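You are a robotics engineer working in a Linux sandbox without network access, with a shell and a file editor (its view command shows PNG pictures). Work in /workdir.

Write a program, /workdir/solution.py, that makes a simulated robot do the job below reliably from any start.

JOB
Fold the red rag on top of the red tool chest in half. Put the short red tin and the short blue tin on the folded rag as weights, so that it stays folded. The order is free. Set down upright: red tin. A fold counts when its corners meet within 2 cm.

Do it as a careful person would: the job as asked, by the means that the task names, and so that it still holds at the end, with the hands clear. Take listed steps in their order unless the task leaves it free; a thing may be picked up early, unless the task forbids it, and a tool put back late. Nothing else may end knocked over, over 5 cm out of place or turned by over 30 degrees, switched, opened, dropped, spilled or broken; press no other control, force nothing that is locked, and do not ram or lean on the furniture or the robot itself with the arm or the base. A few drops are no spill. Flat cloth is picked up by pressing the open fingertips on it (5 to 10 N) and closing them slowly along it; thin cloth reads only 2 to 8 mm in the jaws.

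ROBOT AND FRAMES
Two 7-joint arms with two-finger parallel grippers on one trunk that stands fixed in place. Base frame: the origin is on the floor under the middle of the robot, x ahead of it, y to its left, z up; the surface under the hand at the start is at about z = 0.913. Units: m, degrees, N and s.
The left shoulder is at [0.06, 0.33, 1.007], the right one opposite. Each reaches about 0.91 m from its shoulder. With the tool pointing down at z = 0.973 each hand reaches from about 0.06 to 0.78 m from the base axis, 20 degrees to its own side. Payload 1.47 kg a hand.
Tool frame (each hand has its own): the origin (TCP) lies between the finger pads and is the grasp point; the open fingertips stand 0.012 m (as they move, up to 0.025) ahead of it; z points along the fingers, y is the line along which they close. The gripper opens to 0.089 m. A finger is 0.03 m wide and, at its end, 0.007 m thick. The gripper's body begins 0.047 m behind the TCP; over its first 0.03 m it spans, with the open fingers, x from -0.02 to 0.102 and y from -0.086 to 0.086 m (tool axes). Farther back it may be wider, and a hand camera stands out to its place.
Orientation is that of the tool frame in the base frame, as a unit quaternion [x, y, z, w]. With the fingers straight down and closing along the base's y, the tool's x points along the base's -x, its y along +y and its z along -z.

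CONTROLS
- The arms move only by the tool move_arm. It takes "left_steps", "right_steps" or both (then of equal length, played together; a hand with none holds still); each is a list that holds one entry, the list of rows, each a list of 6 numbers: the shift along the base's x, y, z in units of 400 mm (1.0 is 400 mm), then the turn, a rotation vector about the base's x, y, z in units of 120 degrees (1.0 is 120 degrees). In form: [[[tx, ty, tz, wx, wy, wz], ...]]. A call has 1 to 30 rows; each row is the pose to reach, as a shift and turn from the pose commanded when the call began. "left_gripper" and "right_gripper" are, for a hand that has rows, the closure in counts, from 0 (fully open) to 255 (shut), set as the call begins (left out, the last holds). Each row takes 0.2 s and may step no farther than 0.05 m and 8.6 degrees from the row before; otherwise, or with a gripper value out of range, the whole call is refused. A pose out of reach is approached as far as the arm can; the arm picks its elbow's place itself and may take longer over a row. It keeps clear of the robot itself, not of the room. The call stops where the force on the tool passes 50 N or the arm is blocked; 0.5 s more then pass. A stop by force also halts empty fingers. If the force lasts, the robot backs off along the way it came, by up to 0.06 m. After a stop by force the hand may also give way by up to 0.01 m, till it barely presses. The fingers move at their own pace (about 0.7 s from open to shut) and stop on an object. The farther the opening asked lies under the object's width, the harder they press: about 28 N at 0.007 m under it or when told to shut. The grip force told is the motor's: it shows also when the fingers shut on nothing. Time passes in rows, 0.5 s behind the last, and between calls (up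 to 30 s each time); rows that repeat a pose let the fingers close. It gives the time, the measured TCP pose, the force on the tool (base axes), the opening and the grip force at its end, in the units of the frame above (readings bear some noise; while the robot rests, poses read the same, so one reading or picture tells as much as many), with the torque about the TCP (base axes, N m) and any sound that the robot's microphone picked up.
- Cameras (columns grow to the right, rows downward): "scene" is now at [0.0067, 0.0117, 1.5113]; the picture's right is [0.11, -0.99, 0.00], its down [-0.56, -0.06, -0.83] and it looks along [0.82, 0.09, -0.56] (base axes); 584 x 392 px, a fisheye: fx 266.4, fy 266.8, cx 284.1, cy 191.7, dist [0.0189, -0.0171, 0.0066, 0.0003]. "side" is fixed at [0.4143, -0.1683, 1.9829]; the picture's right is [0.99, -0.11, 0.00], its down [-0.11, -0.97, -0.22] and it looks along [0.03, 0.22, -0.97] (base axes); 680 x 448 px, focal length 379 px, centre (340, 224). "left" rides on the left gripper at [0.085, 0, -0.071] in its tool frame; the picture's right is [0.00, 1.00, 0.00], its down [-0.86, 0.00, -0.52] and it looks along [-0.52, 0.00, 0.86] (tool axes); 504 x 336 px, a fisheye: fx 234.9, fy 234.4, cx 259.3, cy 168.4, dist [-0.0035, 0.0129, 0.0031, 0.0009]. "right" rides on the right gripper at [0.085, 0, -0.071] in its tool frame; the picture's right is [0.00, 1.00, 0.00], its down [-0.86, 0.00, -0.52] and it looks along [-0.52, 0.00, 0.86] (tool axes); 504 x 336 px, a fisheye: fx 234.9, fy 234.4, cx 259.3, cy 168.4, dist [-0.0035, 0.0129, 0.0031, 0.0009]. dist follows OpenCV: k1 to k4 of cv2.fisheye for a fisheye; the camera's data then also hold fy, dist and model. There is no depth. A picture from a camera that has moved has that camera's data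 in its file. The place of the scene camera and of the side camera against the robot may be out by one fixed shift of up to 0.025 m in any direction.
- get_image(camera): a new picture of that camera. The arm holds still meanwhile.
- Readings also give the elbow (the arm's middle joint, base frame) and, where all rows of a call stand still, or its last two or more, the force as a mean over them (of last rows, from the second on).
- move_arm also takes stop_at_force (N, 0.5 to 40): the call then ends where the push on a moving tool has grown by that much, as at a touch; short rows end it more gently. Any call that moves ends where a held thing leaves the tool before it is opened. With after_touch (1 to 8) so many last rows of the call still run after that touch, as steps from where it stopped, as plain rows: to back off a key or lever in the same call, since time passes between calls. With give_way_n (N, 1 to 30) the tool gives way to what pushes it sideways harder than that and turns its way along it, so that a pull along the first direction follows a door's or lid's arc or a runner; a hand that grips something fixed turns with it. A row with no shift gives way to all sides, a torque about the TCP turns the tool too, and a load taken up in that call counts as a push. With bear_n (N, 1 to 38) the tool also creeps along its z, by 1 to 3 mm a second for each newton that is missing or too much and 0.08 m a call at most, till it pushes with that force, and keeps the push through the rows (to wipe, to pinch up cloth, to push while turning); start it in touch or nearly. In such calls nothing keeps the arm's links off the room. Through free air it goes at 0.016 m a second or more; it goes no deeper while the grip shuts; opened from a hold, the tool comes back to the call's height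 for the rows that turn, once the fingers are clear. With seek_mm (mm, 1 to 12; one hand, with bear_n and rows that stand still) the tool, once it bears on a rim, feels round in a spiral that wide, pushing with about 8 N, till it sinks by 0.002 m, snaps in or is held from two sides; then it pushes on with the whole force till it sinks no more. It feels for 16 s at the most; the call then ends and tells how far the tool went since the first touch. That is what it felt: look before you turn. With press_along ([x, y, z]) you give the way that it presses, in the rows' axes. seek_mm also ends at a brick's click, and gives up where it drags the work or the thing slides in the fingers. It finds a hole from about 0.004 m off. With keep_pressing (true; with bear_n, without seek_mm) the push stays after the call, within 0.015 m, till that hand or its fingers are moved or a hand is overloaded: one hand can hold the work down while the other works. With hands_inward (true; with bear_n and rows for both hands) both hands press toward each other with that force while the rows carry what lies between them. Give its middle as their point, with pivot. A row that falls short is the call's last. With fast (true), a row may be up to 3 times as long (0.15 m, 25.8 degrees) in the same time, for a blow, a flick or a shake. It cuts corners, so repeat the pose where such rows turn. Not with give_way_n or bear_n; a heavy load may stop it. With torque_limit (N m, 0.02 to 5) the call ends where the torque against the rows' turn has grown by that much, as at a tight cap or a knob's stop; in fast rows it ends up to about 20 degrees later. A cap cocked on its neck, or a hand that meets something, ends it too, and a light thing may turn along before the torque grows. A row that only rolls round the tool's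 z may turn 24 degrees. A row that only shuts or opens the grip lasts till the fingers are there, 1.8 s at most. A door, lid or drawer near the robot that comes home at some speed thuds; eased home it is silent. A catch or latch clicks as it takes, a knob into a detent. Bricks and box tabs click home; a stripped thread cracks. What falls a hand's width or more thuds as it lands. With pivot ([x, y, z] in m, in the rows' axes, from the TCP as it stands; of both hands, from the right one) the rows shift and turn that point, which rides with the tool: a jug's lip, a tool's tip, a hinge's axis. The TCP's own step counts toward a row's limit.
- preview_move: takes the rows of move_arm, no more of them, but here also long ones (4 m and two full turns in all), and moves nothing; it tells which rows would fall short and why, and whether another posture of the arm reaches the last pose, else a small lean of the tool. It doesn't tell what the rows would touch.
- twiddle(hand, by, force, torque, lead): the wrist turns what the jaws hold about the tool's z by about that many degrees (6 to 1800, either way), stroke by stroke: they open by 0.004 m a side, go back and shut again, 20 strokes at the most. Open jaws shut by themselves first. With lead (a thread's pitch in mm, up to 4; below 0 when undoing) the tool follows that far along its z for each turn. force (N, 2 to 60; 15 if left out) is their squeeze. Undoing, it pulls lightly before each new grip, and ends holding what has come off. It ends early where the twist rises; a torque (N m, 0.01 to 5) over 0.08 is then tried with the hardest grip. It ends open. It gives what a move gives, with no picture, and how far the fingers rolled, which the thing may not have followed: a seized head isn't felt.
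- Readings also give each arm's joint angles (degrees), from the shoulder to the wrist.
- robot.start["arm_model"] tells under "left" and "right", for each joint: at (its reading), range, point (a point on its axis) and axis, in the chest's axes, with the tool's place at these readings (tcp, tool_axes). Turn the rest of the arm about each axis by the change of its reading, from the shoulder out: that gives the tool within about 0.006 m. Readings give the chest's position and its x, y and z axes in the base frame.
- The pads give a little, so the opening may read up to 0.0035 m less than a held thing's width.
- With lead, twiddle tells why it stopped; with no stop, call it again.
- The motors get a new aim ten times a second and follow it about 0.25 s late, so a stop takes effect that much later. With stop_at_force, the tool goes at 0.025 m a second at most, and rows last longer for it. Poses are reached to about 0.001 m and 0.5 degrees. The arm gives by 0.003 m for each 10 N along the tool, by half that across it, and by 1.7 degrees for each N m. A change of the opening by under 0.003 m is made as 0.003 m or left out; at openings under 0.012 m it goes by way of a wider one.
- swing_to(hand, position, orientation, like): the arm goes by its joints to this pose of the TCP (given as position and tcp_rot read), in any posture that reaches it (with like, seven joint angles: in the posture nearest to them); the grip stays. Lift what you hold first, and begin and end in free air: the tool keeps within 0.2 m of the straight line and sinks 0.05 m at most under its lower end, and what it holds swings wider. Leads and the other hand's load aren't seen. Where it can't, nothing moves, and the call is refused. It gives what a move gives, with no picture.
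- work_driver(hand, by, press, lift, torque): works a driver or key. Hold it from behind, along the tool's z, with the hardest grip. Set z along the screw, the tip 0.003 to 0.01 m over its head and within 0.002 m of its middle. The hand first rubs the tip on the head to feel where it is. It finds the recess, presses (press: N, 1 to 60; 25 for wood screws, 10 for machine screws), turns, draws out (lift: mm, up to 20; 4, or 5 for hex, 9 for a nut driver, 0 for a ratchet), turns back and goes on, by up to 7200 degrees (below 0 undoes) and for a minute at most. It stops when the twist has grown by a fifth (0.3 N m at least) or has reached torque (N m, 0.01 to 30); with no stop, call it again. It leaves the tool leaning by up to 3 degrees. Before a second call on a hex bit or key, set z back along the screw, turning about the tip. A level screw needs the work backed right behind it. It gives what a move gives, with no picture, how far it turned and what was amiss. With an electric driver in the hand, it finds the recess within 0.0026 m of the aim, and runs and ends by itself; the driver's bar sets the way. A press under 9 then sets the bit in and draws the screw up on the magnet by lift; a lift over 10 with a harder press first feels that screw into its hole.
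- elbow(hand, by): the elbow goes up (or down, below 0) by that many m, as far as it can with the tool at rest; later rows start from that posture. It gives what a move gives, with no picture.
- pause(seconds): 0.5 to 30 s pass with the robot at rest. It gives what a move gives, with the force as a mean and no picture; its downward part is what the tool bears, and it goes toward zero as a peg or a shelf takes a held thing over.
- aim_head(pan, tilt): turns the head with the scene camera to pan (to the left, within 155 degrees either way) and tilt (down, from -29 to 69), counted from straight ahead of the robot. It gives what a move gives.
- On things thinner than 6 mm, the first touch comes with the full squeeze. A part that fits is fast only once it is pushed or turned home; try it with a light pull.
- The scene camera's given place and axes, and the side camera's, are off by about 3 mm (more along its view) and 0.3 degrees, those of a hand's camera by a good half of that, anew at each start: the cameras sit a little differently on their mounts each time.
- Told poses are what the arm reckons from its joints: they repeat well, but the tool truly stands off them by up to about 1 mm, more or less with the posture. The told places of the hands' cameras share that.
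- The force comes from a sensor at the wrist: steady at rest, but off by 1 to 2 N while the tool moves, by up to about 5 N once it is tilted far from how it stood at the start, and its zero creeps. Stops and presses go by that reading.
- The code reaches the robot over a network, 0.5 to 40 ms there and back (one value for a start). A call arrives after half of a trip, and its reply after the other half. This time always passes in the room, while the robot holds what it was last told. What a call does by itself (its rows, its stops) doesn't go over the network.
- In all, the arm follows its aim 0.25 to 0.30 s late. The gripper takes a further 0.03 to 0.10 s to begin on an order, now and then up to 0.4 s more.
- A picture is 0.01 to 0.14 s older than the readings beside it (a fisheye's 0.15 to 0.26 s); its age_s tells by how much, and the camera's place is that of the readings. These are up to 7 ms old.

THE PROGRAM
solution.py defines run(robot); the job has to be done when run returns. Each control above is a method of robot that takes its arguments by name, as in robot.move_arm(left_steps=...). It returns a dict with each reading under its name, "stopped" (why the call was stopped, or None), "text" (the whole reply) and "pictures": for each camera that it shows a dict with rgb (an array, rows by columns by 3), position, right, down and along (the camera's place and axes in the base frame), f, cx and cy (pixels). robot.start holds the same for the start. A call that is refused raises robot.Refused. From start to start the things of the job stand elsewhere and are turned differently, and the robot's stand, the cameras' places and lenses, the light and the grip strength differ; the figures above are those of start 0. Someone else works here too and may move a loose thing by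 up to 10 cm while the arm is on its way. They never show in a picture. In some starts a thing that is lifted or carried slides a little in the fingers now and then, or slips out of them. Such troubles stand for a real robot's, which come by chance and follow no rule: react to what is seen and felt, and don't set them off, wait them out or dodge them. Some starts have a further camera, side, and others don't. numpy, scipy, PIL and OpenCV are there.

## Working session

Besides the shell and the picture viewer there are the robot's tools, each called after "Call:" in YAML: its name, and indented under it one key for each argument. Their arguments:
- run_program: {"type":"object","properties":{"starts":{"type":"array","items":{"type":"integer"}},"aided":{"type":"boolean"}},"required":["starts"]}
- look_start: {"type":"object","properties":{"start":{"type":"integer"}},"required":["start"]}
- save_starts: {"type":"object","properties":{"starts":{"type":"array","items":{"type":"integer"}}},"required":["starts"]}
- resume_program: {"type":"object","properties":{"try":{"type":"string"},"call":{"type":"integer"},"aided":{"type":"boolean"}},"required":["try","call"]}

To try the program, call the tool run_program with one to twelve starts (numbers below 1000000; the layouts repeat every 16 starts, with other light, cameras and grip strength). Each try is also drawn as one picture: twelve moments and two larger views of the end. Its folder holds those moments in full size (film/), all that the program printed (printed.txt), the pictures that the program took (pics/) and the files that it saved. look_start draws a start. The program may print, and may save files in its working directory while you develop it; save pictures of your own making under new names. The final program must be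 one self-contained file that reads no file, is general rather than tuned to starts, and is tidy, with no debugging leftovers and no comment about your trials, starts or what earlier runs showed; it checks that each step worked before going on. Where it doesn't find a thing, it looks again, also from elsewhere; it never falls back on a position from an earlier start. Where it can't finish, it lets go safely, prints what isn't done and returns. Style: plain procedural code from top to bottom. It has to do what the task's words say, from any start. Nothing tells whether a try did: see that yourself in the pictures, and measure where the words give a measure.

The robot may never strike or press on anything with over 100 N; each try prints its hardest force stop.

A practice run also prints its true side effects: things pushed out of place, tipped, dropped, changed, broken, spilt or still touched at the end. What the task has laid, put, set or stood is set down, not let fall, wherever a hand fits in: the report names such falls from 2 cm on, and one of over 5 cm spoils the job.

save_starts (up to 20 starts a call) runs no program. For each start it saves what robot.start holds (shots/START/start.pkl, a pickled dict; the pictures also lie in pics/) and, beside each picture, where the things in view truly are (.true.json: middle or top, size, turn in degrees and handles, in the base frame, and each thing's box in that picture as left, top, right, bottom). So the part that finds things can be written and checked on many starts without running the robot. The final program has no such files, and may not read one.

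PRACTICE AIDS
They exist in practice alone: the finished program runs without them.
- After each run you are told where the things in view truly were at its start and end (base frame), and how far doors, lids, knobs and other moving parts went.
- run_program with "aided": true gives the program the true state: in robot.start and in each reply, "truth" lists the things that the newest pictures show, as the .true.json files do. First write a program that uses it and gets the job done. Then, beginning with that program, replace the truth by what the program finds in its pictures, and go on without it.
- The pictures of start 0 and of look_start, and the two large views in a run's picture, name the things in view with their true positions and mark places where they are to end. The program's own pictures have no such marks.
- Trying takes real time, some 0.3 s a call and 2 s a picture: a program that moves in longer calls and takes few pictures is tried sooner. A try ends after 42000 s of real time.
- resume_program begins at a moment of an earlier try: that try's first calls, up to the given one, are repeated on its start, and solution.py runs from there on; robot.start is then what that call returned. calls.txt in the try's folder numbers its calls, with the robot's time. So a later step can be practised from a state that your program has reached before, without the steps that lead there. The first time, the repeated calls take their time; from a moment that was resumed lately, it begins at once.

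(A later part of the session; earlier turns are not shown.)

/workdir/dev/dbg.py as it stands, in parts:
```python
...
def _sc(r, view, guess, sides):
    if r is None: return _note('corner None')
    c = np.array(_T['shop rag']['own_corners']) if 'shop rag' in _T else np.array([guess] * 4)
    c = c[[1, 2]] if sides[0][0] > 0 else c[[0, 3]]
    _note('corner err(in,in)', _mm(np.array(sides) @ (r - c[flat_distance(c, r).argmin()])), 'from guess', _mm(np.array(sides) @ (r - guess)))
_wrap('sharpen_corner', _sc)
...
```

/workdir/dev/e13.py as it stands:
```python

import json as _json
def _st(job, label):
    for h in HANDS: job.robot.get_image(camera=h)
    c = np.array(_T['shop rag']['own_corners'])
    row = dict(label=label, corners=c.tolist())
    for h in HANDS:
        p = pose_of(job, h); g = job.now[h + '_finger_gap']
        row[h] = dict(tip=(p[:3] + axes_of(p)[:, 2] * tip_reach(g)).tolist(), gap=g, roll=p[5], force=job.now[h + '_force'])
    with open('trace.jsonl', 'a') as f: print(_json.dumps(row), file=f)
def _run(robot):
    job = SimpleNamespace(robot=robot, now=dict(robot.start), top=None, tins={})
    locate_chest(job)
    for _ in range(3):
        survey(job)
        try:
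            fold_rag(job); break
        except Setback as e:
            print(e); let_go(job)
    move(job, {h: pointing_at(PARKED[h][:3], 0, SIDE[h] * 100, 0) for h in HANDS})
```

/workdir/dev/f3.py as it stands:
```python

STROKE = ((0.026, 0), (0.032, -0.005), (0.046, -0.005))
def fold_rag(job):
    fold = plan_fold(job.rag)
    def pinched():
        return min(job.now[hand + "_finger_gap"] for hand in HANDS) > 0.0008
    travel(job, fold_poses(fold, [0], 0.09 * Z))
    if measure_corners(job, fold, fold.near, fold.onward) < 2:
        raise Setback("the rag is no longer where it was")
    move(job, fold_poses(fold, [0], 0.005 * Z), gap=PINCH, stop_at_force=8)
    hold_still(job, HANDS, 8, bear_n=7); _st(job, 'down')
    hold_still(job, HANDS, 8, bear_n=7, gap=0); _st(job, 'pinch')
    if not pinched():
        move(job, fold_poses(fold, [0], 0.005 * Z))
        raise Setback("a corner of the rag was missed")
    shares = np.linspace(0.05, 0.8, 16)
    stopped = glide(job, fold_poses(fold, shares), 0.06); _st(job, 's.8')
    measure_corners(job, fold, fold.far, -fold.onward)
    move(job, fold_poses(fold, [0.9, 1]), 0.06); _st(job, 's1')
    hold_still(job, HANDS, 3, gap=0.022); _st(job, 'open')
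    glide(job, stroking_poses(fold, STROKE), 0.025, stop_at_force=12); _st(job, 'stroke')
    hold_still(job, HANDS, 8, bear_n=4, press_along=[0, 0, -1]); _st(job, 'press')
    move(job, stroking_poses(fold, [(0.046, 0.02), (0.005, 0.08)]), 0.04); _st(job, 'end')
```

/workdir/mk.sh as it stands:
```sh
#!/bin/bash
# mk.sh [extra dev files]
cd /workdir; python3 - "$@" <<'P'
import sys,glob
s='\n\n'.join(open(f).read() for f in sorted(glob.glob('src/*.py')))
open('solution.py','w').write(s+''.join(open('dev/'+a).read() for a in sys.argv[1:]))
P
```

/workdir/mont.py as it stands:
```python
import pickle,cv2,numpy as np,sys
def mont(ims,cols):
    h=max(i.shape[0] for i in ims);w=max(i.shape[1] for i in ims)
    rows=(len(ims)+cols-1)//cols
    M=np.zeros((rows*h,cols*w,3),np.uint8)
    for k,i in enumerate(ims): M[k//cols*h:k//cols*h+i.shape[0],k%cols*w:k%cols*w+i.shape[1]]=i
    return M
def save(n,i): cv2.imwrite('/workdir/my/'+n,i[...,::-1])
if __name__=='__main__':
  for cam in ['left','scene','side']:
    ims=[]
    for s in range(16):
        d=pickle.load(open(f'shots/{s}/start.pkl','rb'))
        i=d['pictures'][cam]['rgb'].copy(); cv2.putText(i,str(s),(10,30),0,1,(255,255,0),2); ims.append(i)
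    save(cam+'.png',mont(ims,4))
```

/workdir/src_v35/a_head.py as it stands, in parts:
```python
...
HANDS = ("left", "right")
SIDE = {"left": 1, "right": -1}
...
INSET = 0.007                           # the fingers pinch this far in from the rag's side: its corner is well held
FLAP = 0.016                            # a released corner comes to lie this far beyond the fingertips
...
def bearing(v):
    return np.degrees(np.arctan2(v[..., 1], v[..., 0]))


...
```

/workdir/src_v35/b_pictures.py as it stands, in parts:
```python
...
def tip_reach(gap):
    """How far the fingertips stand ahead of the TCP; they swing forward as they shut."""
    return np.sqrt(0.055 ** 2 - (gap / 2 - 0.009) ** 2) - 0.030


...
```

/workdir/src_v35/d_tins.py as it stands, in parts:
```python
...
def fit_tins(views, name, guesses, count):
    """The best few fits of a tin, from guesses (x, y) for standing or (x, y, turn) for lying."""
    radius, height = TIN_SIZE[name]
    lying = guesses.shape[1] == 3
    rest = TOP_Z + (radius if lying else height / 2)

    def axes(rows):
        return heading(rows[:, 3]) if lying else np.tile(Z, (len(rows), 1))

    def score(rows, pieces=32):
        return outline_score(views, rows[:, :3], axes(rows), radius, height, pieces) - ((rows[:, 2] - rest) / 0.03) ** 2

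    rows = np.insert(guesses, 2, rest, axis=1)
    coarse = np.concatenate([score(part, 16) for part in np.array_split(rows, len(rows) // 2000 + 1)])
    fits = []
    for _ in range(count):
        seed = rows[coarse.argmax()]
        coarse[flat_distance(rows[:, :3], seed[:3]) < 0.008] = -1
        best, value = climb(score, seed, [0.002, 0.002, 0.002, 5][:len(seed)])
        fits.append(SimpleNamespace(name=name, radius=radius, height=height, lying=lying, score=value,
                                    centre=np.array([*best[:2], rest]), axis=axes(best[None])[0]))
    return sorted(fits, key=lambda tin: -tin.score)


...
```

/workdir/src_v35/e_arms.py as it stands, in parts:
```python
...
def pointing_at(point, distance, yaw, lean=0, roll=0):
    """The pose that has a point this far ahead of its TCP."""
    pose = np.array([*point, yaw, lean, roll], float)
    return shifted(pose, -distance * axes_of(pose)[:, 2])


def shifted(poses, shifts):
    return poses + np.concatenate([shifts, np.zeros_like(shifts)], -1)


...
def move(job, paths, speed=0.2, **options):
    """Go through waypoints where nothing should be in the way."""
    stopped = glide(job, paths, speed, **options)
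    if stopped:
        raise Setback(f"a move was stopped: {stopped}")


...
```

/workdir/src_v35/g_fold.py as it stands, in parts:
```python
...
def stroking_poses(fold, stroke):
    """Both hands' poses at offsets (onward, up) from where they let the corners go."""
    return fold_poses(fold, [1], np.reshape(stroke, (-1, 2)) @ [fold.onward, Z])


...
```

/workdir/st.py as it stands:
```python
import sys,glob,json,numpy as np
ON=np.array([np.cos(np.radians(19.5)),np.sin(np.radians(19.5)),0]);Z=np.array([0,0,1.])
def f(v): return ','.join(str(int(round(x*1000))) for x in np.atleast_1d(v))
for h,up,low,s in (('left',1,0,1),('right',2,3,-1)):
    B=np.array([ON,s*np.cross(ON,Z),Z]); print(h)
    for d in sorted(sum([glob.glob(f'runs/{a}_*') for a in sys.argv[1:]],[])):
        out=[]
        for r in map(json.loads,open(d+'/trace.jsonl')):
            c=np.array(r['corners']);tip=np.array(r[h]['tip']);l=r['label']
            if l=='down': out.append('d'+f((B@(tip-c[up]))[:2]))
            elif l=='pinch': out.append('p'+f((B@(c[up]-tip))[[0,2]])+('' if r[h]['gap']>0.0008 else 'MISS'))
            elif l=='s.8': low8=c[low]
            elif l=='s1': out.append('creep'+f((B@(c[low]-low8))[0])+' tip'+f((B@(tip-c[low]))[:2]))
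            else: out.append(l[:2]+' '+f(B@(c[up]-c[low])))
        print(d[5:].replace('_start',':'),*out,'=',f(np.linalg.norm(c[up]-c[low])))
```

```bash
cd /workdir && sed -i 's/top=None, tins={})/top=None, tins={}, fold_is_off=False)/' dev/e13.py && cat >> dev/f3.py <<'E'

ARC = False
def fold_poses(fold, shares, shifts=0 * Z):
    poses = {}
    for hand in HANDS:
        start, end = fold.near[hand] + 0.0065 * fold.onward, fold.far[hand] - FLAP * fold.onward + 0.02 * Z
        tips = [start + s * (end - start) + min(0.25 * s, 0.2 * np.sqrt(1 - s) if ARC else 0.3 * (1 - s), 0.11) * Z for s in shares]
        poses[hand] = shifted(np.array([
            pointing_at(tip + INSET * fold.inward[hand], tip_reach(0.01), bearing(fold.onward) + 90 * SIDE[hand],
                        roll=-fold.lean * SIDE[hand] * s) for tip, s in zip(tips, shares)]), shifts)
    return poses
E
sed -i 's/fold_poses(fold, \[0.9, 1\])/fold_poses(fold, [0.85, 0.9, 0.95, 0.98, 1])/' dev/f3.py; sed -i 's/^ARC = False/ARC = True/' dev/f3.py
./mk.sh f3.py dbg.py e13.py; python3 -c "import solution"
```

```text
(no output)
```

Call:
run_program:
  starts: [2014,2013,2010,1035,2002,2015]
  aided: true

```text
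start 2014: the program ran to its end; ended at 62 s after 48 calls; force stops 0; side effects: none; picture: runs/040_start2014/film.png
truly, at the start (base frame, m): shop rag middle [0.519, -0.051, 0.914], its own corners [[0.615, 0.149, 0.914], [0.33, 0.048, 0.914], [0.426, -0.241, 0.914], [0.711, -0.14, 0.914]], 100% lying open; mechanic's chest top top [0.52, 0.1, 0.913], turned -90.0 degrees; paste tin middle [0.542, 0.199, 0.948], turned -63.0 degrees; tips tin middle [0.517, 0.389, 0.938], turned -18.0 degrees; wax tin middle [0.376, 0.38, 0.943], turned 180.0 degrees; mechanic chest wrenches drawer middle [0.446, 0.1, 0.836], slid to 0.0 (shut 0.0, open 0.344); mechanic chest sockets drawer middle [0.446, 0.1, 0.761], slid to 0.0 (shut 0.0, open 0.344)
truly, at the end (base frame, m): shop rag middle [0.606, -0.021, 0.915], its own corners [[0.616, 0.146, 0.914], [0.635, 0.15, 0.921], [0.726, -0.135, 0.925], [0.702, -0.146, 0.914]], 57% lying open; mechanic's chest top top [0.52, 0.1, 0.913], turned -90.0 degrees; paste tin middle [0.542, 0.199, 0.948], turned -63.0 degrees; tips tin middle [0.517, 0.389, 0.938], turned -18.0 degrees; wax tin middle [0.376, 0.38, 0.943], turned 180.0 degrees; tip twelve drawer middle [0.629, -0.62, 1.157], slid to 0.0 (shut 0.0, open 0.144); tip twenty drawer middle [0.629, -0.62, 1.229], slid to 0.0 (shut 0.0, open 0.144); tip five drawer middle [0.629, -0.62, 1.085], slid to 0.0 (shut 0.0, open 0.144); shroud five drawer middle [0.629, -0.62, 1.301], slid to 0.0 (shut 0.0, open 0.144); mechanic chest wrenches drawer middle [0.446, 0.1, 0.836], slid to 0.0 (shut 0.0, open 0.344)
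truly, parts that move: mechanic chest wrenches drawer slides from 0 (shut) to 344 (open) mm: 0 at the start, 0 to 0 on the way, 0 at the end; mechanic chest sockets drawer slides from 0 (shut) to 344 (open) mm: 0 at the start, 0 to 0 on the way, 0 at the end; tip five drawer slides from 0 (shut) to 144 (open) mm: 0 at the start, 0 to 0 on the way, 0 at the end; shroud twelve drawer slides from 0 (shut) to 144 (open) mm: 0 at the start, 0 to 0 on the way, 0 at the end; mechanic chest drills drawer slides from 0 (shut) to 344 (open) mm: 0 at the start, 0 to 0 on the way, 0 at the end; mechanic chest files drawer slides from 0 (shut) to 344 (open) mm: 0 at the start, 0 to 0 on the way, 0 at the end; mechanic chest clamps drawer slides from 0 (shut) to 344 (open) mm: 0 at the start, 0 to 0 on the way, 0 at the end; tip twelve drawer slides from 0 (shut) to 144 (open) mm: 0 at the start, 0 to 0 on the way, 0 at the end

start 2013: the program ran to its end; ended at 62 s after 48 calls; force stops 0; side effects: none; picture: runs/040_start2013/film.png
truly, at the start (base frame, m): shop rag middle [0.569, -0.051, 0.914], its own corners [[0.665, 0.149, 0.914], [0.38, 0.048, 0.914], [0.476, -0.241, 0.914], [0.761, -0.14, 0.914]], 100% lying open; mechanic's chest top top [0.57, 0.1, 0.913], turned -90.0 degrees; paste tin middle [0.528, 0.296, 0.948], turned 109.0 degrees; tips tin middle [0.638, 0.318, 0.938], turned 123.0 degrees; wax tin middle [0.436, 0.38, 0.943], turned 180.0 degrees; mechanic chest wrenches drawer middle [0.496, 0.1, 0.836], slid to 0.0 (shut 0.0, open 0.344); tee hex key middle [0.76, -0.025, 1.398], turned -90.0 degrees
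truly, at the end (base frame, m): shop rag middle [0.654, -0.018, 0.915], its own corners [[0.663, 0.149, 0.914], [0.681, 0.15, 0.921], [0.777, -0.128, 0.924], [0.753, -0.142, 0.914]], 57% lying open; mechanic's chest top top [0.57, 0.1, 0.913], turned -90.0 degrees; paste tin middle [0.528, 0.296, 0.948], turned 109.0 degrees; tips tin middle [0.638, 0.318, 0.938], turned 123.0 degrees; wax tin middle [0.436, 0.38, 0.943], turned 180.0 degrees; tip twelve drawer middle [0.679, -0.62, 1.157], slid to 0.0 (shut 0.0, open 0.144); tip twenty drawer middle [0.679, -0.62, 1.229], slid to 0.0 (shut 0.0, open 0.144); tip five drawer middle [0.679, -0.62, 1.085], slid to 0.0 (shut 0.0, open 0.144)
truly, parts that move: mechanic chest wrenches drawer slides from 0 (shut) to 344 (open) mm: 0 at the start, 0 to 0 on the way, 0 at the end; tip twelve drawer slides from 0 (shut) to 144 (open) mm: 0 at the start, 0 to 0 on the way, 0 at the end; tip twenty drawer slides from 0 (shut) to 144 (open) mm: 0 at the start, 0 to 0 on the way, 0 at the end; tip five drawer slides from 0 (shut) to 144 (open) mm: 0 at the start, 0 to 0 on the way, 0 at the end; mechanic chest sockets drawer slides from 0 (shut) to 344 (open) mm: 0 at the start, 0 to 0 on the way, 0 at the end; mechanic chest drills drawer slides from 0 (shut) to 344 (open) mm: 0 at the start, 0 to 0 on the way, 0 at the end; mechanic chest files drawer slides from 0 (shut) to 344 (open) mm: 0 at the start, 0 to 0 on the way, 0 at the end; mechanic chest clamps drawer slides from 0 (shut) to 344 (open) mm: 0 at the start, 0 to 0 on the way, 0 at the end

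start 2010: the program ran to its end; ended at 62 s after 48 calls; force stops 0; side effects: none; picture: runs/040_start2010/film.png
truly, at the start (base frame, m): shop rag middle [0.519, -0.001, 0.914], its own corners [[0.615, 0.199, 0.914], [0.33, 0.098, 0.914], [0.426, -0.191, 0.914], [0.711, -0.09, 0.914]], 100% lying open; mechanic's chest top top [0.52, 0.15, 0.913], turned -90.0 degrees; paste tin middle [0.345, 0.391, 0.948], turned 58.0 degrees; tips tin middle [0.671, 0.272, 0.938], turned 41.0 degrees; wax tin middle [0.48, 0.397, 0.943], turned 180.0 degrees; mechanic chest wrenches drawer middle [0.446, 0.15, 0.836], slid to 0.0 (shut 0.0, open 0.344); tee hex key middle [0.71, 0.025, 1.398], turned -90.0 degrees; tee hex key middle [0.71, -0.14, 1.395], turned -90.0 degrees; mechanic chest sockets drawer middle [0.446, 0.15, 0.761], slid to 0.0 (shut 0.0, open 0.344)
truly, at the end (base frame, m): shop rag middle [0.606, 0.031, 0.915], its own corners [[0.609, 0.198, 0.914], [0.631, 0.203, 0.922], [0.731, -0.08, 0.925], [0.704, -0.091, 0.914]], 58% lying open; mechanic's chest top top [0.52, 0.15, 0.913], turned -90.0 degrees; paste tin middle [0.345, 0.391, 0.948], turned 58.0 degrees; tips tin middle [0.671, 0.272, 0.938], turned 41.0 degrees; wax tin middle [0.48, 0.397, 0.943], turned 180.0 degrees; tip twelve drawer middle [0.629, -0.57, 1.157], slid to 0.0 (shut 0.0, open 0.144); tip twenty drawer middle [0.629, -0.57, 1.229], slid to 0.0 (shut 0.0, open 0.144); tip five drawer middle [0.629, -0.57, 1.085], slid to 0.0 (shut 0.0, open 0.144); shroud five drawer middle [0.629, -0.57, 1.301], slid to 0.0 (shut 0.0, open 0.144); mechanic chest wrenches drawer middle [0.446, 0.15, 0.836], slid to 0.0 (shut 0.0, open 0.344); shroud twelve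 drawer middle [0.629, -0.57, 1.373], slid to 0.0 (shut 0.0, open 0.144); tip fourteen drawer middle [0.629, -0.69, 1.157], slid to 0.0 (shut 0.0, open 0.144); tip twenty-two drawer middle [0.629, -0.69, 1.229], slid to 0.0 (shut 0.0, open 0.144)
truly, parts that move: mechanic chest wrenches drawer slides from 0 (shut) to 344 (open) mm: 0 at the start, 0 to 0 on the way, 0 at the end; mechanic chest sockets drawer slides from 0 (shut) to 344 (open) mm: 0 at the start, 0 to 0 on the way, 0 at the end; tip twelve drawer slides from 0 (shut) to 144 (open) mm: 0 at the start, 0 to 0 on the way, 0 at the end; tip five drawer slides from 0 (shut) to 144 (open) mm: 0 at the start, 0 to 0 on the way, 0 at the end; shroud twelve drawer slides from 0 (shut) to 144 (open) mm: 0 at the start, 0 to 0 on the way, 0 at the end; mechanic chest drills drawer slides from 0 (shut) to 344 (open) mm: 0 at the start, 0 to 0 on the way, 0 at the end; mechanic chest files drawer slides from 0 (shut) to 344 (open) mm: 0 at the start, 0 to 0 on the way, 0 at the end; mechanic chest clamps drawer slides from 0 (shut) to 344 (open) mm: 0 at the start, 0 to 0 on the way, 0 at the end

start 1035: the program ran to its end; ended at 60 s after 49 calls; force stops 0; side effects: none; picture: runs/040_start1035/film.png
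truly, at the start (base frame, m): shop rag middle [0.569, -0.101, 0.914], its own corners [[0.665, 0.099, 0.914], [0.38, -0.002, 0.914], [0.476, -0.291, 0.914], [0.761, -0.19, 0.914]], 100% lying open; mechanic's chest top top [0.57, 0.05, 0.913], turned -90.0 degrees; paste tin middle [0.403, 0.15, 0.948], turned 51.0 degrees; tips tin middle [0.62, 0.218, 0.938], turned -111.0 degrees; mechanic chest wrenches drawer middle [0.496, 0.05, 0.836], slid to 0.0 (shut 0.0, open 0.344)
truly, at the end (base frame, m): shop rag middle [0.656, -0.065, 0.915], its own corners [[0.66, 0.103, 0.914], [0.69, 0.106, 0.921], [0.776, -0.179, 0.924], [0.752, -0.187, 0.914]], 58% lying open; mechanic's chest top top [0.57, 0.05, 0.913], turned -90.0 degrees; paste tin middle [0.403, 0.15, 0.948], turned 51.0 degrees; tips tin middle [0.62, 0.218, 0.938], turned -111.0 degrees; wax tin middle [0.661, 0.33, 0.943], turned 180.0 degrees
truly, parts that move: mechanic chest wrenches drawer slides from 0 (shut) to 344 (open) mm: 0 at the start, 0 to 0 on the way, 0 at the end; mechanic chest sockets drawer slides from 0 (shut) to 344 (open) mm: 0 at the start, 0 to 0 on the way, 0 at the end; mechanic chest drills drawer slides from 0 (shut) to 344 (open) mm: 0 at the start, 0 to 0 on the way, 0 at the end; mechanic chest files drawer slides from 0 (shut) to 344 (open) mm: 0 at the start, 0 to 0 on the way, 0 at the end; tip five drawer slides from 0 (shut) to 144 (open) mm: 0 at the start, 0 to 0 on the way, 0 at the end; mechanic chest clamps drawer slides from 0 (shut) to 344 (open) mm: 0 at the start, 0 to 0 on the way, 0 at the end

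start 2002: the program ran to its end; ended at 62 s after 48 calls; force stops 0; side effects: none; picture: runs/040_start2002/film.png
truly, at the start (base frame, m): shop rag middle [0.569, -0.051, 0.914], its own corners [[0.665, 0.149, 0.914], [0.38, 0.048, 0.914], [0.476, -0.241, 0.914], [0.761, -0.14, 0.914]], 100% lying open; mechanic's chest top top [0.57, 0.1, 0.913], turned -90.0 degrees; paste tin middle [0.526, 0.225, 0.948], turned 21.0 degrees; tips tin middle [0.671, 0.225, 0.938], turned 174.0 degrees; mechanic chest wrenches drawer middle [0.496, 0.1, 0.836], slid to 0.0 (shut 0.0, open 0.344); wax tin middle [0.602, 0.38, 0.943], turned 180.0 degrees
truly, at the end (base frame, m): shop rag middle [0.657, -0.017, 0.915], its own corners [[0.659, 0.15, 0.914], [0.683, 0.152, 0.923], [0.78, -0.132, 0.923], [0.751, -0.139, 0.914]], 57% lying open; mechanic's chest top top [0.57, 0.1, 0.913], turned -90.0 degrees; paste tin middle [0.526, 0.225, 0.948], turned 21.0 degrees; tips tin middle [0.671, 0.225, 0.938], turned 174.0 degrees; wax tin middle [0.602, 0.38, 0.943], turned 180.0 degrees; tip twelve drawer middle [0.679, -0.62, 1.157], slid to 0.0 (shut 0.0, open 0.144); tip twenty drawer middle [0.679, -0.62, 1.229], slid to 0.0 (shut 0.0, open 0.144); tip five drawer middle [0.679, -0.62, 1.085], slid to 0.0 (shut 0.0, open 0.144)
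truly, parts that move: mechanic chest wrenches drawer slides from 0 (shut) to 344 (open) mm: 0 at the start, 0 to 0 on the way, 0 at the end; tip twelve drawer slides from 0 (shut) to 144 (open) mm: 0 at the start, 0 to 0 on the way, 0 at the end; tip twenty drawer slides from 0 (shut) to 144 (open) mm: 0 at the start, 0 to 0 on the way, 0 at the end; tip five drawer slides from 0 (shut) to 144 (open) mm: 0 at the start, 0 to 0 on the way, 0 at the end; mechanic chest sockets drawer slides from 0 (shut) to 344 (open) mm: 0 at the start, 0 to 0 on the way, 0 at the end; mechanic chest drills drawer slides from 0 (shut) to 344 (open) mm: 0 at the start, 0 to 0 on the way, 0 at the end; mechanic chest files drawer slides from 0 (shut) to 344 (open) mm: 0 at the start, 0 to 0 on the way, 0 at the end; mechanic chest clamps drawer slides from 0 (shut) to 344 (open) mm: 0 at the start, 0 to 0 on the way, 0 at the end

start 2015: the program ran to its end; ended at 62 s after 48 calls; force stops 0; side effects: none; picture: runs/040_start2015/film.png
truly, at the start (base frame, m): shop rag middle [0.569, -0.001, 0.914], its own corners [[0.665, 0.199, 0.914], [0.38, 0.098, 0.914], [0.476, -0.191, 0.914], [0.761, -0.09, 0.914]], 100% lying open; mechanic's chest top top [0.57, 0.15, 0.913], turned -90.0 degrees; paste tin middle [0.486, 0.426, 0.948], turned 150.0 degrees; tips tin middle [0.731, 0.291, 0.938], turned 135.0 degrees; wax tin middle [0.58, 0.43, 0.943], turned 180.0 degrees; mechanic chest wrenches drawer middle [0.496, 0.15, 0.836], slid to 0.0 (shut 0.0, open 0.344); mechanic chest sockets drawer middle [0.496, 0.15, 0.761], slid to 0.0 (shut 0.0, open 0.344)
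truly, at the end (base frame, m): shop rag middle [0.656, 0.033, 0.915], its own corners [[0.659, 0.201, 0.914], [0.691, 0.204, 0.92], [0.777, -0.08, 0.924], [0.754, -0.088, 0.914]], 58% lying open; mechanic's chest top top [0.57, 0.15, 0.913], turned -90.0 degrees; paste tin middle [0.486, 0.426, 0.948], turned 150.0 degrees; tips tin middle [0.731, 0.291, 0.938], turned 135.0 degrees; wax tin middle [0.58, 0.43, 0.943], turned 180.0 degrees; tip twelve drawer middle [0.679, -0.57, 1.157], slid to 0.0 (shut 0.0, open 0.144); tip twenty drawer middle [0.679, -0.57, 1.229], slid to 0.0 (shut 0.0, open 0.144); tip five drawer middle [0.679, -0.57, 1.085], slid to 0.0 (shut 0.0, open 0.144); mechanic chest wrenches drawer middle [0.496, 0.15, 0.836], slid to 0.0 (shut 0.0, open 0.344); shroud five drawer middle [0.679, -0.57, 1.301], slid to 0.0 (shut 0.0, open 0.144)
truly, parts that move: mechanic chest wrenches drawer slides from 0 (shut) to 344 (open) mm: 0 at the start, 0 to 0 on the way, 0 at the end; mechanic chest sockets drawer slides from 0 (shut) to 344 (open) mm: 0 at the start, 0 to 0 on the way, 0 at the end; tip twelve drawer slides from 0 (shut) to 144 (open) mm: 0 at the start, 0 to 0 on the way, 0 at the end; tip twenty drawer slides from 0 (shut) to 144 (open) mm: 0 at the start, 0 to 0 on the way, 0 at the end; tip five drawer slides from 0 (shut) to 144 (open) mm: 0 at the start, 0 to 0 on the way, 0 at the end; mechanic chest drills drawer slides from 0 (shut) to 344 (open) mm: 0 at the start, 0 to 0 on the way, 0 at the end; mechanic chest files drawer slides from 0 (shut) to 344 (open) mm: 0 at the start, 0 to 0 on the way, 0 at the end; mechanic chest clamps drawer slides from 0 (shut) to 344 (open) mm: 0 at the start, 0 to 0 on the way, 0 at the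 end
```

```bash
cd /workdir && python3 st.py 040
```

```text
left
040:1035 d11,8 p-8,-2 creep0 tip-16,13 op 25,7,13 st 25,7,13 pr 31,7,0 en 29,7,7 = 31
040:2002 d11,8 p0,3 creep0 tip-15,14 op -14,9,26 st 22,6,9 pr 22,6,8 en 23,6,9 = 26
040:2010 d9,8 p0,-1 creep0 tip-11,11 op 15,3,12 st 21,2,9 pr 21,2,-1 en 22,3,8 = 24
040:2013 d9,9 p0,0 creep0 tip-19,8 op 9,0,11 st 12,-1,10 pr 19,8,0 en 17,5,7 = 19
040:2014 d8,9 p-1,0 creep0 tip-17,8 op -18,16,21 st 15,1,9 pr 19,3,-1 en 19,3,7 = 21
040:2015 d11,7 p-7,-2 creep0 tip-13,14 op 26,8,13 st 26,8,13 pr 33,9,0 en 31,8,6 = 33
right
040:1035 d9,8 p-1,-1 creep0 tip-12,4 op -13,23,25 st 25,0,11 pr 24,0,9 en 25,0,10 = 27
040:2002 d11,9 p0,0 creep0 tip-12,7 op -9,0,21 st 30,-2,9 pr 29,-3,9 en 30,-3,9 = 31
040:2010 d10,5 p-1,-1 creep0 tip-10,7 op -11,27,25 st 29,1,11 pr 28,2,9 en 29,1,11 = 31
040:2013 d8,8 p-1,0 creep0 tip-10,12 op -12,26,24 st 26,5,11 pr 27,5,9 en 27,5,10 = 30
040:2014 d6,7 p0,-1 creep0 tip-10,10 op -12,26,25 st 26,2,11 pr 27,1,9 en 26,2,11 = 29
040:2015 d7,7 p0,0 creep0 tip-14,3 op -13,23,24 st 23,0,11 pr 24,-1,8 en 24,0,10 = 26
```

```bash
cd /workdir; for d in runs/040_*; do grep corner $d/debug.txt | sed 's/corner err(in,in)//; s/from guess/g/' | tr '\n' ';'; echo; done; python3 - <<'E'
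import cv2,numpy as np,glob
from mont import *
L=sorted(glob.glob('runs/040_start2014/pics/*_left.png'))[-7:]
R=sorted(glob.glob('runs/040_start2014/pics/*_right.png'))[-7:]
ims=[]
for k in (1,2,3):
    ims+=[cv2.imread(L[k])[...,::-1],cv2.imread(R[k])[...,::-1]]
save('c2014.png',mont(ims,2))
E
```

```text
20  [3, 1] g [1, 0];21  [2, 1] g [1, -3];32 corner None;33 corner None;
19  [4, 1] g [1, 0];20  [3, 2] g [1, -3];31 corner None;32 corner None;
19  [3, 1] g [-1, 0];20  [2, -2] g [0, -5];31 corner None;32 corner None;
19  [1, 1] g [-1, 0];20  [1, 1] g [-2, -3];31 corner None;32 corner None;
19  [0, 2] g [-1, -1];20  [-1, 0] g [-2, 2];31  [1, 2] g [-5, 4];32 corner None;
19  [4, 1] g [2, -2];20  [0, -1] g [-1, -2];31 corner None;32 corner None;
```

View /workdir/my/c2014.png

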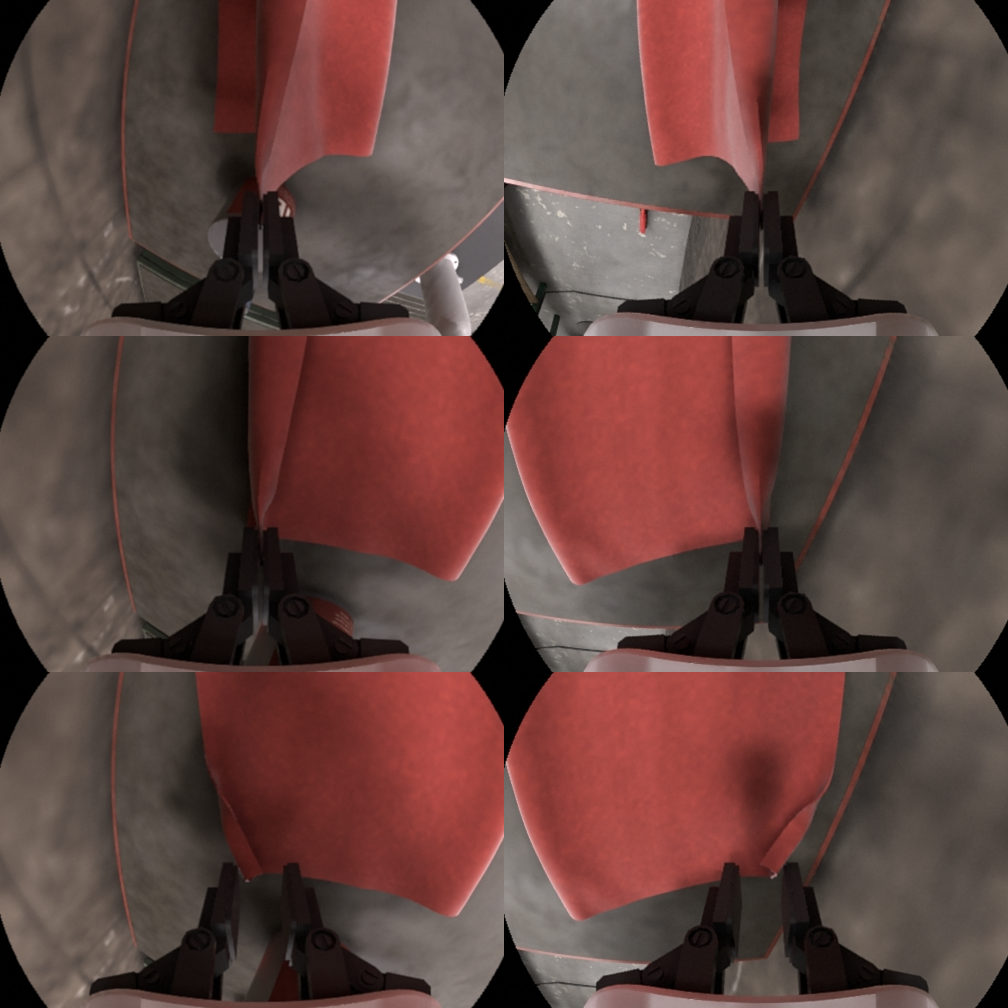

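```bash
cd /workdir && python3 - <<'E'
s=open('dev/f3.py').read()
s=s.replace("STROKE = ((0.026, 0), (0.032, -0.005), (0.046, -0.005))","FLAP = 0.038\nSTROKE = ((0.038, 0), (0.044, -0.005), (0.056, -0.005))\nSTROKES = STROKE")
s=s.replace("""_st(job, 's1')
""","""_st(job, 's1')
    move(job, stroking_poses(fold, (0.012, 0)), 0.025); _st(job, 's1')
""").replace("[(0.046, 0.02), (0.005, 0.08)]","[(0.056, 0.02), (0.025, 0.08)]")
open('dev/f3.py','w').write(s)
E
./mk.sh f3.py dbg.py e13.py; python3 -c "import solution"
```

```text
(no output)
```

Call:
run_program:
  starts: [2014,2013,2010,1035,2002,2015]
  aided: true

```text
start 2014: the program ran to its end; ended at 64 s after 51 calls; force stops 0; side effects: none; picture: runs/041_start2014/film.png
truly, at the start (base frame, m): shop rag middle [0.519, -0.051, 0.914], its own corners [[0.615, 0.149, 0.914], [0.33, 0.048, 0.914], [0.426, -0.241, 0.914], [0.711, -0.14, 0.914]], 100% lying open; mechanic's chest top top [0.52, 0.1, 0.913], turned -90.0 degrees; paste tin middle [0.542, 0.199, 0.948], turned -63.0 degrees; tips tin middle [0.517, 0.389, 0.938], turned -18.0 degrees; wax tin middle [0.376, 0.38, 0.943], turned 180.0 degrees; mechanic chest wrenches drawer middle [0.446, 0.1, 0.836], slid to 0.0 (shut 0.0, open 0.344); mechanic chest sockets drawer middle [0.446, 0.1, 0.761], slid to 0.0 (shut 0.0, open 0.344)
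truly, at the end (base frame, m): shop rag middle [0.596, -0.027, 0.915], its own corners [[0.61, 0.145, 0.914], [0.615, 0.143, 0.923], [0.71, -0.142, 0.923], [0.707, -0.143, 0.914]], 53% lying open; mechanic's chest top top [0.52, 0.1, 0.913], turned -90.0 degrees; paste tin middle [0.542, 0.199, 0.948], turned -63.0 degrees; tips tin middle [0.517, 0.389, 0.938], turned -18.0 degrees; wax tin middle [0.376, 0.38, 0.943], turned 180.0 degrees; tip twelve drawer middle [0.629, -0.62, 1.157], slid to 0.0 (shut 0.0, open 0.144); tip twenty drawer middle [0.629, -0.62, 1.229], slid to 0.0 (shut 0.0, open 0.144); tip five drawer middle [0.629, -0.62, 1.085], slid to 0.0 (shut 0.0, open 0.144); shroud five drawer middle [0.629, -0.62, 1.301], slid to 0.0 (shut 0.0, open 0.144); mechanic chest wrenches drawer middle [0.446, 0.1, 0.836], slid to 0.0 (shut 0.0, open 0.344)
truly, parts that move: mechanic chest wrenches drawer slides from 0 (shut) to 344 (open) mm: 0 at the start, 0 to 0 on the way, 0 at the end; mechanic chest sockets drawer slides from 0 (shut) to 344 (open) mm: 0 at the start, 0 to 0 on the way, 0 at the end; tip five drawer slides from 0 (shut) to 144 (open) mm: 0 at the start, 0 to 0 on the way, 0 at the end; shroud twelve drawer slides from 0 (shut) to 144 (open) mm: 0 at the start, 0 to 0 on the way, 0 at the end; mechanic chest drills drawer slides from 0 (shut) to 344 (open) mm: 0 at the start, 0 to 0 on the way, 0 at the end; mechanic chest files drawer slides from 0 (shut) to 344 (open) mm: 0 at the start, 0 to 0 on the way, 0 at the end; mechanic chest clamps drawer slides from 0 (shut) to 344 (open) mm: 0 at the start, 0 to 0 on the way, 0 at the end; tip twelve drawer slides from 0 (shut) to 144 (open) mm: 0 at the start, 0 to 0 on the way, 0 at the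 end

start 2013: the program ran to its end; ended at 65 s after 51 calls; force stops 0; side effects: none; picture: runs/041_start2013/film.png
truly, at the start (base frame, m): shop rag middle [0.569, -0.051, 0.914], its own corners [[0.665, 0.149, 0.914], [0.38, 0.048, 0.914], [0.476, -0.241, 0.914], [0.761, -0.14, 0.914]], 100% lying open; mechanic's chest top top [0.57, 0.1, 0.913], turned -90.0 degrees; paste tin middle [0.528, 0.296, 0.948], turned 109.0 degrees; tips tin middle [0.638, 0.318, 0.938], turned 123.0 degrees; wax tin middle [0.436, 0.38, 0.943], turned 180.0 degrees; mechanic chest wrenches drawer middle [0.496, 0.1, 0.836], slid to 0.0 (shut 0.0, open 0.344); tee hex key middle [0.76, -0.025, 1.398], turned -90.0 degrees
truly, at the end (base frame, m): shop rag middle [0.646, -0.024, 0.915], its own corners [[0.664, 0.147, 0.914], [0.669, 0.146, 0.923], [0.759, -0.14, 0.925], [0.752, -0.143, 0.914]], 54% lying open; mechanic's chest top top [0.57, 0.1, 0.913], turned -90.0 degrees; paste tin middle [0.528, 0.296, 0.948], turned 109.0 degrees; tips tin middle [0.638, 0.318, 0.938], turned 123.0 degrees; wax tin middle [0.436, 0.38, 0.943], turned 180.0 degrees; tip twelve drawer middle [0.679, -0.62, 1.157], slid to 0.0 (shut 0.0, open 0.144); tip twenty drawer middle [0.679, -0.62, 1.229], slid to 0.0 (shut 0.0, open 0.144); tip five drawer middle [0.679, -0.62, 1.085], slid to 0.0 (shut 0.0, open 0.144)
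truly, parts that move: mechanic chest wrenches drawer slides from 0 (shut) to 344 (open) mm: 0 at the start, 0 to 0 on the way, 0 at the end; tip twelve drawer slides from 0 (shut) to 144 (open) mm: 0 at the start, 0 to 0 on the way, 0 at the end; tip twenty drawer slides from 0 (shut) to 144 (open) mm: 0 at the start, 0 to 0 on the way, 0 at the end; tip five drawer slides from 0 (shut) to 144 (open) mm: 0 at the start, 0 to 0 on the way, 0 at the end; mechanic chest sockets drawer slides from 0 (shut) to 344 (open) mm: 0 at the start, 0 to 0 on the way, 0 at the end; mechanic chest drills drawer slides from 0 (shut) to 344 (open) mm: 0 at the start, 0 to 0 on the way, 0 at the end; mechanic chest files drawer slides from 0 (shut) to 344 (open) mm: 0 at the start, 0 to 0 on the way, 0 at the end; mechanic chest clamps drawer slides from 0 (shut) to 344 (open) mm: 0 at the start, 0 to 0 on the way, 0 at the end

start 2010: the program ran to its end; ended at 64 s after 51 calls; force stops 0; side effects: none; picture: runs/041_start2010/film.png
truly, at the start (base frame, m): shop rag middle [0.519, -0.001, 0.914], its own corners [[0.615, 0.199, 0.914], [0.33, 0.098, 0.914], [0.426, -0.191, 0.914], [0.711, -0.09, 0.914]], 100% lying open; mechanic's chest top top [0.52, 0.15, 0.913], turned -90.0 degrees; paste tin middle [0.345, 0.391, 0.948], turned 58.0 degrees; tips tin middle [0.671, 0.272, 0.938], turned 41.0 degrees; wax tin middle [0.48, 0.397, 0.943], turned 180.0 degrees; mechanic chest wrenches drawer middle [0.446, 0.15, 0.836], slid to 0.0 (shut 0.0, open 0.344); tee hex key middle [0.71, 0.025, 1.398], turned -90.0 degrees; tee hex key middle [0.71, -0.14, 1.395], turned -90.0 degrees; mechanic chest sockets drawer middle [0.446, 0.15, 0.761],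 slid to 0.0 (shut 0.0, open 0.344)
truly, at the end (base frame, m): shop rag middle [0.597, 0.034, 0.915], its own corners [[0.614, 0.203, 0.914], [0.624, 0.205, 0.921], [0.715, -0.079, 0.924], [0.699, -0.089, 0.914]], 55% lying open; mechanic's chest top top [0.52, 0.15, 0.913], turned -90.0 degrees; paste tin middle [0.345, 0.391, 0.948], turned 58.0 degrees; tips tin middle [0.671, 0.272, 0.938], turned 41.0 degrees; wax tin middle [0.48, 0.397, 0.943], turned 180.0 degrees; tip twelve drawer middle [0.629, -0.57, 1.157], slid to 0.0 (shut 0.0, open 0.144); tip twenty drawer middle [0.629, -0.57, 1.229], slid to 0.0 (shut 0.0, open 0.144); tip five drawer middle [0.629, -0.57, 1.085], slid to 0.0 (shut 0.0, open 0.144); shroud five drawer middle [0.629, -0.57, 1.301], slid to 0.0 (shut 0.0, open 0.144); mechanic chest wrenches drawer middle [0.446, 0.15, 0.836], slid to 0.0 (shut 0.0, open 0.344); shroud twelve drawer middle [0.629, -0.57, 1.373], slid to 0.0 (shut 0.0, open 0.144); tip fourteen drawer middle [0.629, -0.69, 1.157], slid to 0.0 (shut 0.0, open 0.144); tip twenty-two drawer middle [0.629, -0.69, 1.229], slid to 0.0 (shut 0.0, open 0.144)
truly, parts that move: mechanic chest wrenches drawer slides from 0 (shut) to 344 (open) mm: 0 at the start, 0 to 0 on the way, 0 at the end; mechanic chest sockets drawer slides from 0 (shut) to 344 (open) mm: 0 at the start, 0 to 0 on the way, 0 at the end; tip twelve drawer slides from 0 (shut) to 144 (open) mm: 0 at the start, 0 to 0 on the way, 0 at the end; tip five drawer slides from 0 (shut) to 144 (open) mm: 0 at the start, 0 to 0 on the way, 0 at the end; shroud twelve drawer slides from 0 (shut) to 144 (open) mm: 0 at the start, 0 to 0 on the way, 0 at the end; mechanic chest drills drawer slides from 0 (shut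) to 344 (open) mm: 0 at the start, 0 to 0 on the way, 0 at the end; mechanic chest files drawer slides from 0 (shut) to 344 (open) mm: 0 at the start, 0 to 0 on the way, 0 at the end; mechanic chest clamps drawer slides from 0 (shut) to 344 (open) mm: 0 at the start, 0 to 0 on the way, 0 at the end

start 1035: the program ran to its end; ended at 63 s after 51 calls; force stops 0; side effects: none; picture: runs/041_start1035/film.png
truly, at the start (base frame, m): shop rag middle [0.569, -0.101, 0.914], its own corners [[0.665, 0.099, 0.914], [0.38, -0.002, 0.914], [0.476, -0.291, 0.914], [0.761, -0.19, 0.914]], 100% lying open; mechanic's chest top top [0.57, 0.05, 0.913], turned -90.0 degrees; paste tin middle [0.403, 0.15, 0.948], turned 51.0 degrees; tips tin middle [0.62, 0.218, 0.938], turned -111.0 degrees; mechanic chest wrenches drawer middle [0.496, 0.05, 0.836], slid to 0.0 (shut 0.0, open 0.344)
truly, at the end (base frame, m): shop rag middle [0.646, -0.072, 0.915], its own corners [[0.658, 0.098, 0.914], [0.667, 0.094, 0.92], [0.764, -0.185, 0.925], [0.755, -0.19, 0.914]], 54% lying open; mechanic's chest top top [0.57, 0.05, 0.913], turned -90.0 degrees; paste tin middle [0.403, 0.15, 0.948], turned 51.0 degrees; tips tin middle [0.62, 0.218, 0.938], turned -111.0 degrees; wax tin middle [0.661, 0.33, 0.943], turned 180.0 degrees
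truly, parts that move: mechanic chest wrenches drawer slides from 0 (shut) to 344 (open) mm: 0 at the start, 0 to 0 on the way, 0 at the end; mechanic chest sockets drawer slides from 0 (shut) to 344 (open) mm: 0 at the start, 0 to 0 on the way, 0 at the end; mechanic chest drills drawer slides from 0 (shut) to 344 (open) mm: 0 at the start, 0 to 0 on the way, 0 at the end; mechanic chest files drawer slides from 0 (shut) to 344 (open) mm: 0 at the start, 0 to 0 on the way, 0 at the end; tip five drawer slides from 0 (shut) to 144 (open) mm: 0 at the start, 0 to 0 on the way, 0 at the end; mechanic chest clamps drawer slides from 0 (shut) to 344 (open) mm: 0 at the start, 0 to 0 on the way, 0 at the end

start 2002: the program ran to its end; ended at 66 s after 51 calls; force stops 0; side effects: none; picture: runs/041_start2002/film.png
truly, at the start (base frame, m): shop rag middle [0.569, -0.051, 0.914], its own corners [[0.665, 0.149, 0.914], [0.38, 0.048, 0.914], [0.476, -0.241, 0.914], [0.761, -0.14, 0.914]], 100% lying open; mechanic's chest top top [0.57, 0.1, 0.913], turned -90.0 degrees; paste tin middle [0.526, 0.225, 0.948], turned 21.0 degrees; tips tin middle [0.671, 0.225, 0.938], turned 174.0 degrees; mechanic chest wrenches drawer middle [0.496, 0.1, 0.836], slid to 0.0 (shut 0.0, open 0.344); wax tin middle [0.602, 0.38, 0.943], turned 180.0 degrees
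truly, at the end (base frame, m): shop rag middle [0.647, -0.017, 0.915], its own corners [[0.658, 0.151, 0.914], [0.671, 0.154, 0.92], [0.767, -0.129, 0.923], [0.749, -0.139, 0.914]], 55% lying open; mechanic's chest top top [0.57, 0.1, 0.913], turned -90.0 degrees; paste tin middle [0.526, 0.225, 0.948], turned 21.0 degrees; tips tin middle [0.671, 0.225, 0.938], turned 174.0 degrees; wax tin middle [0.602, 0.38, 0.943], turned 180.0 degrees; tip twelve drawer middle [0.679, -0.62, 1.157], slid to 0.0 (shut 0.0, open 0.144); tip twenty drawer middle [0.679, -0.62, 1.229], slid to 0.0 (shut 0.0, open 0.144); tip five drawer middle [0.679, -0.62, 1.085], slid to 0.0 (shut 0.0, open 0.144)
truly, parts that move: mechanic chest wrenches drawer slides from 0 (shut) to 344 (open) mm: 0 at the start, 0 to 0 on the way, 0 at the end; tip twelve drawer slides from 0 (shut) to 144 (open) mm: 0 at the start, 0 to 0 on the way, 0 at the end; tip twenty drawer slides from 0 (shut) to 144 (open) mm: 0 at the start, 0 to 0 on the way, 0 at the end; tip five drawer slides from 0 (shut) to 144 (open) mm: 0 at the start, 0 to 0 on the way, 0 at the end; mechanic chest sockets drawer slides from 0 (shut) to 344 (open) mm: 0 at the start, 0 to 0 on the way, 0 at the end; mechanic chest drills drawer slides from 0 (shut) to 344 (open) mm: 0 at the start, 0 to 0 on the way, 0 at the end; mechanic chest files drawer slides from 0 (shut) to 344 (open) mm: 0 at the start, 0 to 0 on the way, 0 at the end; mechanic chest clamps drawer slides from 0 (shut) to 344 (open) mm: 0 at the start, 0 to 0 on the way, 0 at the end

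start 2015: the program ran to its end; ended at 65 s after 51 calls; force stops 0; side effects: none; picture: runs/041_start2015/film.png
truly, at the start (base frame, m): shop rag middle [0.569, -0.001, 0.914], its own corners [[0.665, 0.199, 0.914], [0.38, 0.098, 0.914], [0.476, -0.191, 0.914], [0.761, -0.09, 0.914]], 100% lying open; mechanic's chest top top [0.57, 0.15, 0.913], turned -90.0 degrees; paste tin middle [0.486, 0.426, 0.948], turned 150.0 degrees; tips tin middle [0.731, 0.291, 0.938], turned 135.0 degrees; wax tin middle [0.58, 0.43, 0.943], turned 180.0 degrees; mechanic chest wrenches drawer middle [0.496, 0.15, 0.836], slid to 0.0 (shut 0.0, open 0.344); mechanic chest sockets drawer middle [0.496, 0.15, 0.761], slid to 0.0 (shut 0.0, open 0.344)
truly, at the end (base frame, m): shop rag middle [0.644, 0.025, 0.915], its own corners [[0.658, 0.196, 0.914], [0.657, 0.194, 0.925], [0.761, -0.087, 0.925], [0.754, -0.092, 0.914]], 54% lying open; mechanic's chest top top [0.57, 0.15, 0.913], turned -90.0 degrees; paste tin middle [0.486, 0.426, 0.948], turned 150.0 degrees; tips tin middle [0.731, 0.291, 0.938], turned 135.0 degrees; wax tin middle [0.58, 0.43, 0.943], turned 180.0 degrees; tip twelve drawer middle [0.679, -0.57, 1.157], slid to 0.0 (shut 0.0, open 0.144); tip twenty drawer middle [0.679, -0.57, 1.229], slid to 0.0 (shut 0.0, open 0.144); tip five drawer middle [0.679, -0.57, 1.085], slid to 0.0 (shut 0.0, open 0.144); mechanic chest wrenches drawer middle [0.496, 0.15, 0.836], slid to 0.0 (shut 0.0, open 0.344); shroud five drawer middle [0.679, -0.57, 1.301], slid to 0.0 (shut 0.0, open 0.144)
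truly, parts that move: mechanic chest wrenches drawer slides from 0 (shut) to 344 (open) mm: 0 at the start, 0 to 0 on the way, 0 at the end; mechanic chest sockets drawer slides from 0 (shut) to 344 (open) mm: 0 at the start, 0 to 0 on the way, 0 at the end; tip twelve drawer slides from 0 (shut) to 144 (open) mm: 0 at the start, 0 to 0 on the way, 0 at the end; tip twenty drawer slides from 0 (shut) to 144 (open) mm: 0 at the start, 0 to 0 on the way, 0 at the end; tip five drawer slides from 0 (shut) to 144 (open) mm: 0 at the start, 0 to 0 on the way, 0 at the end; mechanic chest drills drawer slides from 0 (shut) to 344 (open) mm: 0 at the start, 0 to 0 on the way, 0 at the end; mechanic chest files drawer slides from 0 (shut) to 344 (open) mm: 0 at the start, 0 to 0 on the way, 0 at the end; mechanic chest clamps drawer slides from 0 (shut) to 344 (open) mm: 0 at the start, 0 to 0 on the way, 0 at the end
```

```bash
cd /workdir && python3 st.py 041; for d in runs/041_*; do grep corner $d/debug.txt | sed 's/corner err(in,in)//; s/from guess/g/' | tr '\n' ';'; echo; done
```

```text
left
041:1035 d10,8 p-1,0 creep0 tip-37,6 creep-1 tip-24,7 op -5,2,13 st 2,2,10 pr 7,4,0 en 7,7,6 = 12
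041:2002 d11,8 p-2,-1 creep0 tip-35,6 creep2 tip-25,6 op -14,1,17 st 11,2,11 pr 13,2,0 en 13,2,6 = 15
041:2010 d11,8 p-6,-2 creep0 tip-38,8 creep6 tip-30,7 op -16,1,16 st 8,2,11 pr 12,0,1 en 10,1,7 = 12
041:2013 d9,8 p-1,0 creep0 tip-37,8 creep0 tip-26,9 op -5,3,13 st 4,4,8 pr 5,4,-1 en 4,3,9 = 10
041:2014 d7,9 p-1,0 creep0 tip-39,10 creep0 tip-26,9 op -8,4,13 st 3,3,9 pr 5,5,-1 en 4,4,9 = 10
041:2015 d11,8 p-2,1 creep0 tip-35,7 creep0 tip-22,6 op -8,2,13 st -4,2,12 pr 2,3,6 en -2,2,11 = 11
right
041:1035 d11,8 p-1,-1 creep0 tip-35,7 creep0 tip-24,8 op -24,27,29 st 10,3,11 pr 11,1,9 en 10,2,11 = 15
041:2002 d10,9 p0,0 creep0 tip-36,9 creep0 tip-25,9 op -34,6,19 st 20,3,9 pr 18,3,8 en 20,3,9 = 22
041:2010 d10,5 p0,-1 creep0 tip-37,5 creep-1 tip-23,6 op -33,9,19 st 17,4,10 pr 17,5,9 en 18,4,10 = 21
041:2013 d9,7 p-1,0 creep0 tip-38,8 creep0 tip-26,8 op -23,30,31 st 8,1,13 pr 9,0,10 en 8,0,11 = 13
041:2014 d6,8 p0,-1 creep0 tip-40,6 creep0 tip-28,7 op -29,23,29 st 3,1,10 pr -1,0,2 en 3,0,9 = 10
041:2015 d6,5 p0,1 creep0 tip-38,6 creep0 tip-27,5 op -23,29,31 st 7,2,11 pr 8,1,10 en 8,2,11 = 14
19  [3, 1] g [1, 0];20  [3, 1] g [1, -3];31  [-1, 0] g [0, -3];32  [-3, 1] g [0, -1];
19  [4, 1] g [2, 0];20  [3, 2] g [1, -3];31  [-3, 0] g [1, -9];32  [-2, 1] g [3, 1];
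19  [3, 1] g [-1, -1];20  [2, -2] g [-1, -4];31  [-1, 1] g [3, -7];32  [-2, -2] g [8, 2];
19  [2, 1] g [-1, 0];20  [2, 0] g [-2, -4];31  [-1, 2] g [-4, 0];32  [0, 1] g [7, -4];
19  [0, 3] g [-1, 0];20  [-2, 0] g [-2, 1];31  [0, 2] g [-2, 3];32  [2, 0] g [8, -1];
19  [3, 1] g [1, -2];20  [0, -1] g [-2, -2];31  [-3, 0] g [1, -3];32  [0, -1] g [5, -1];
```

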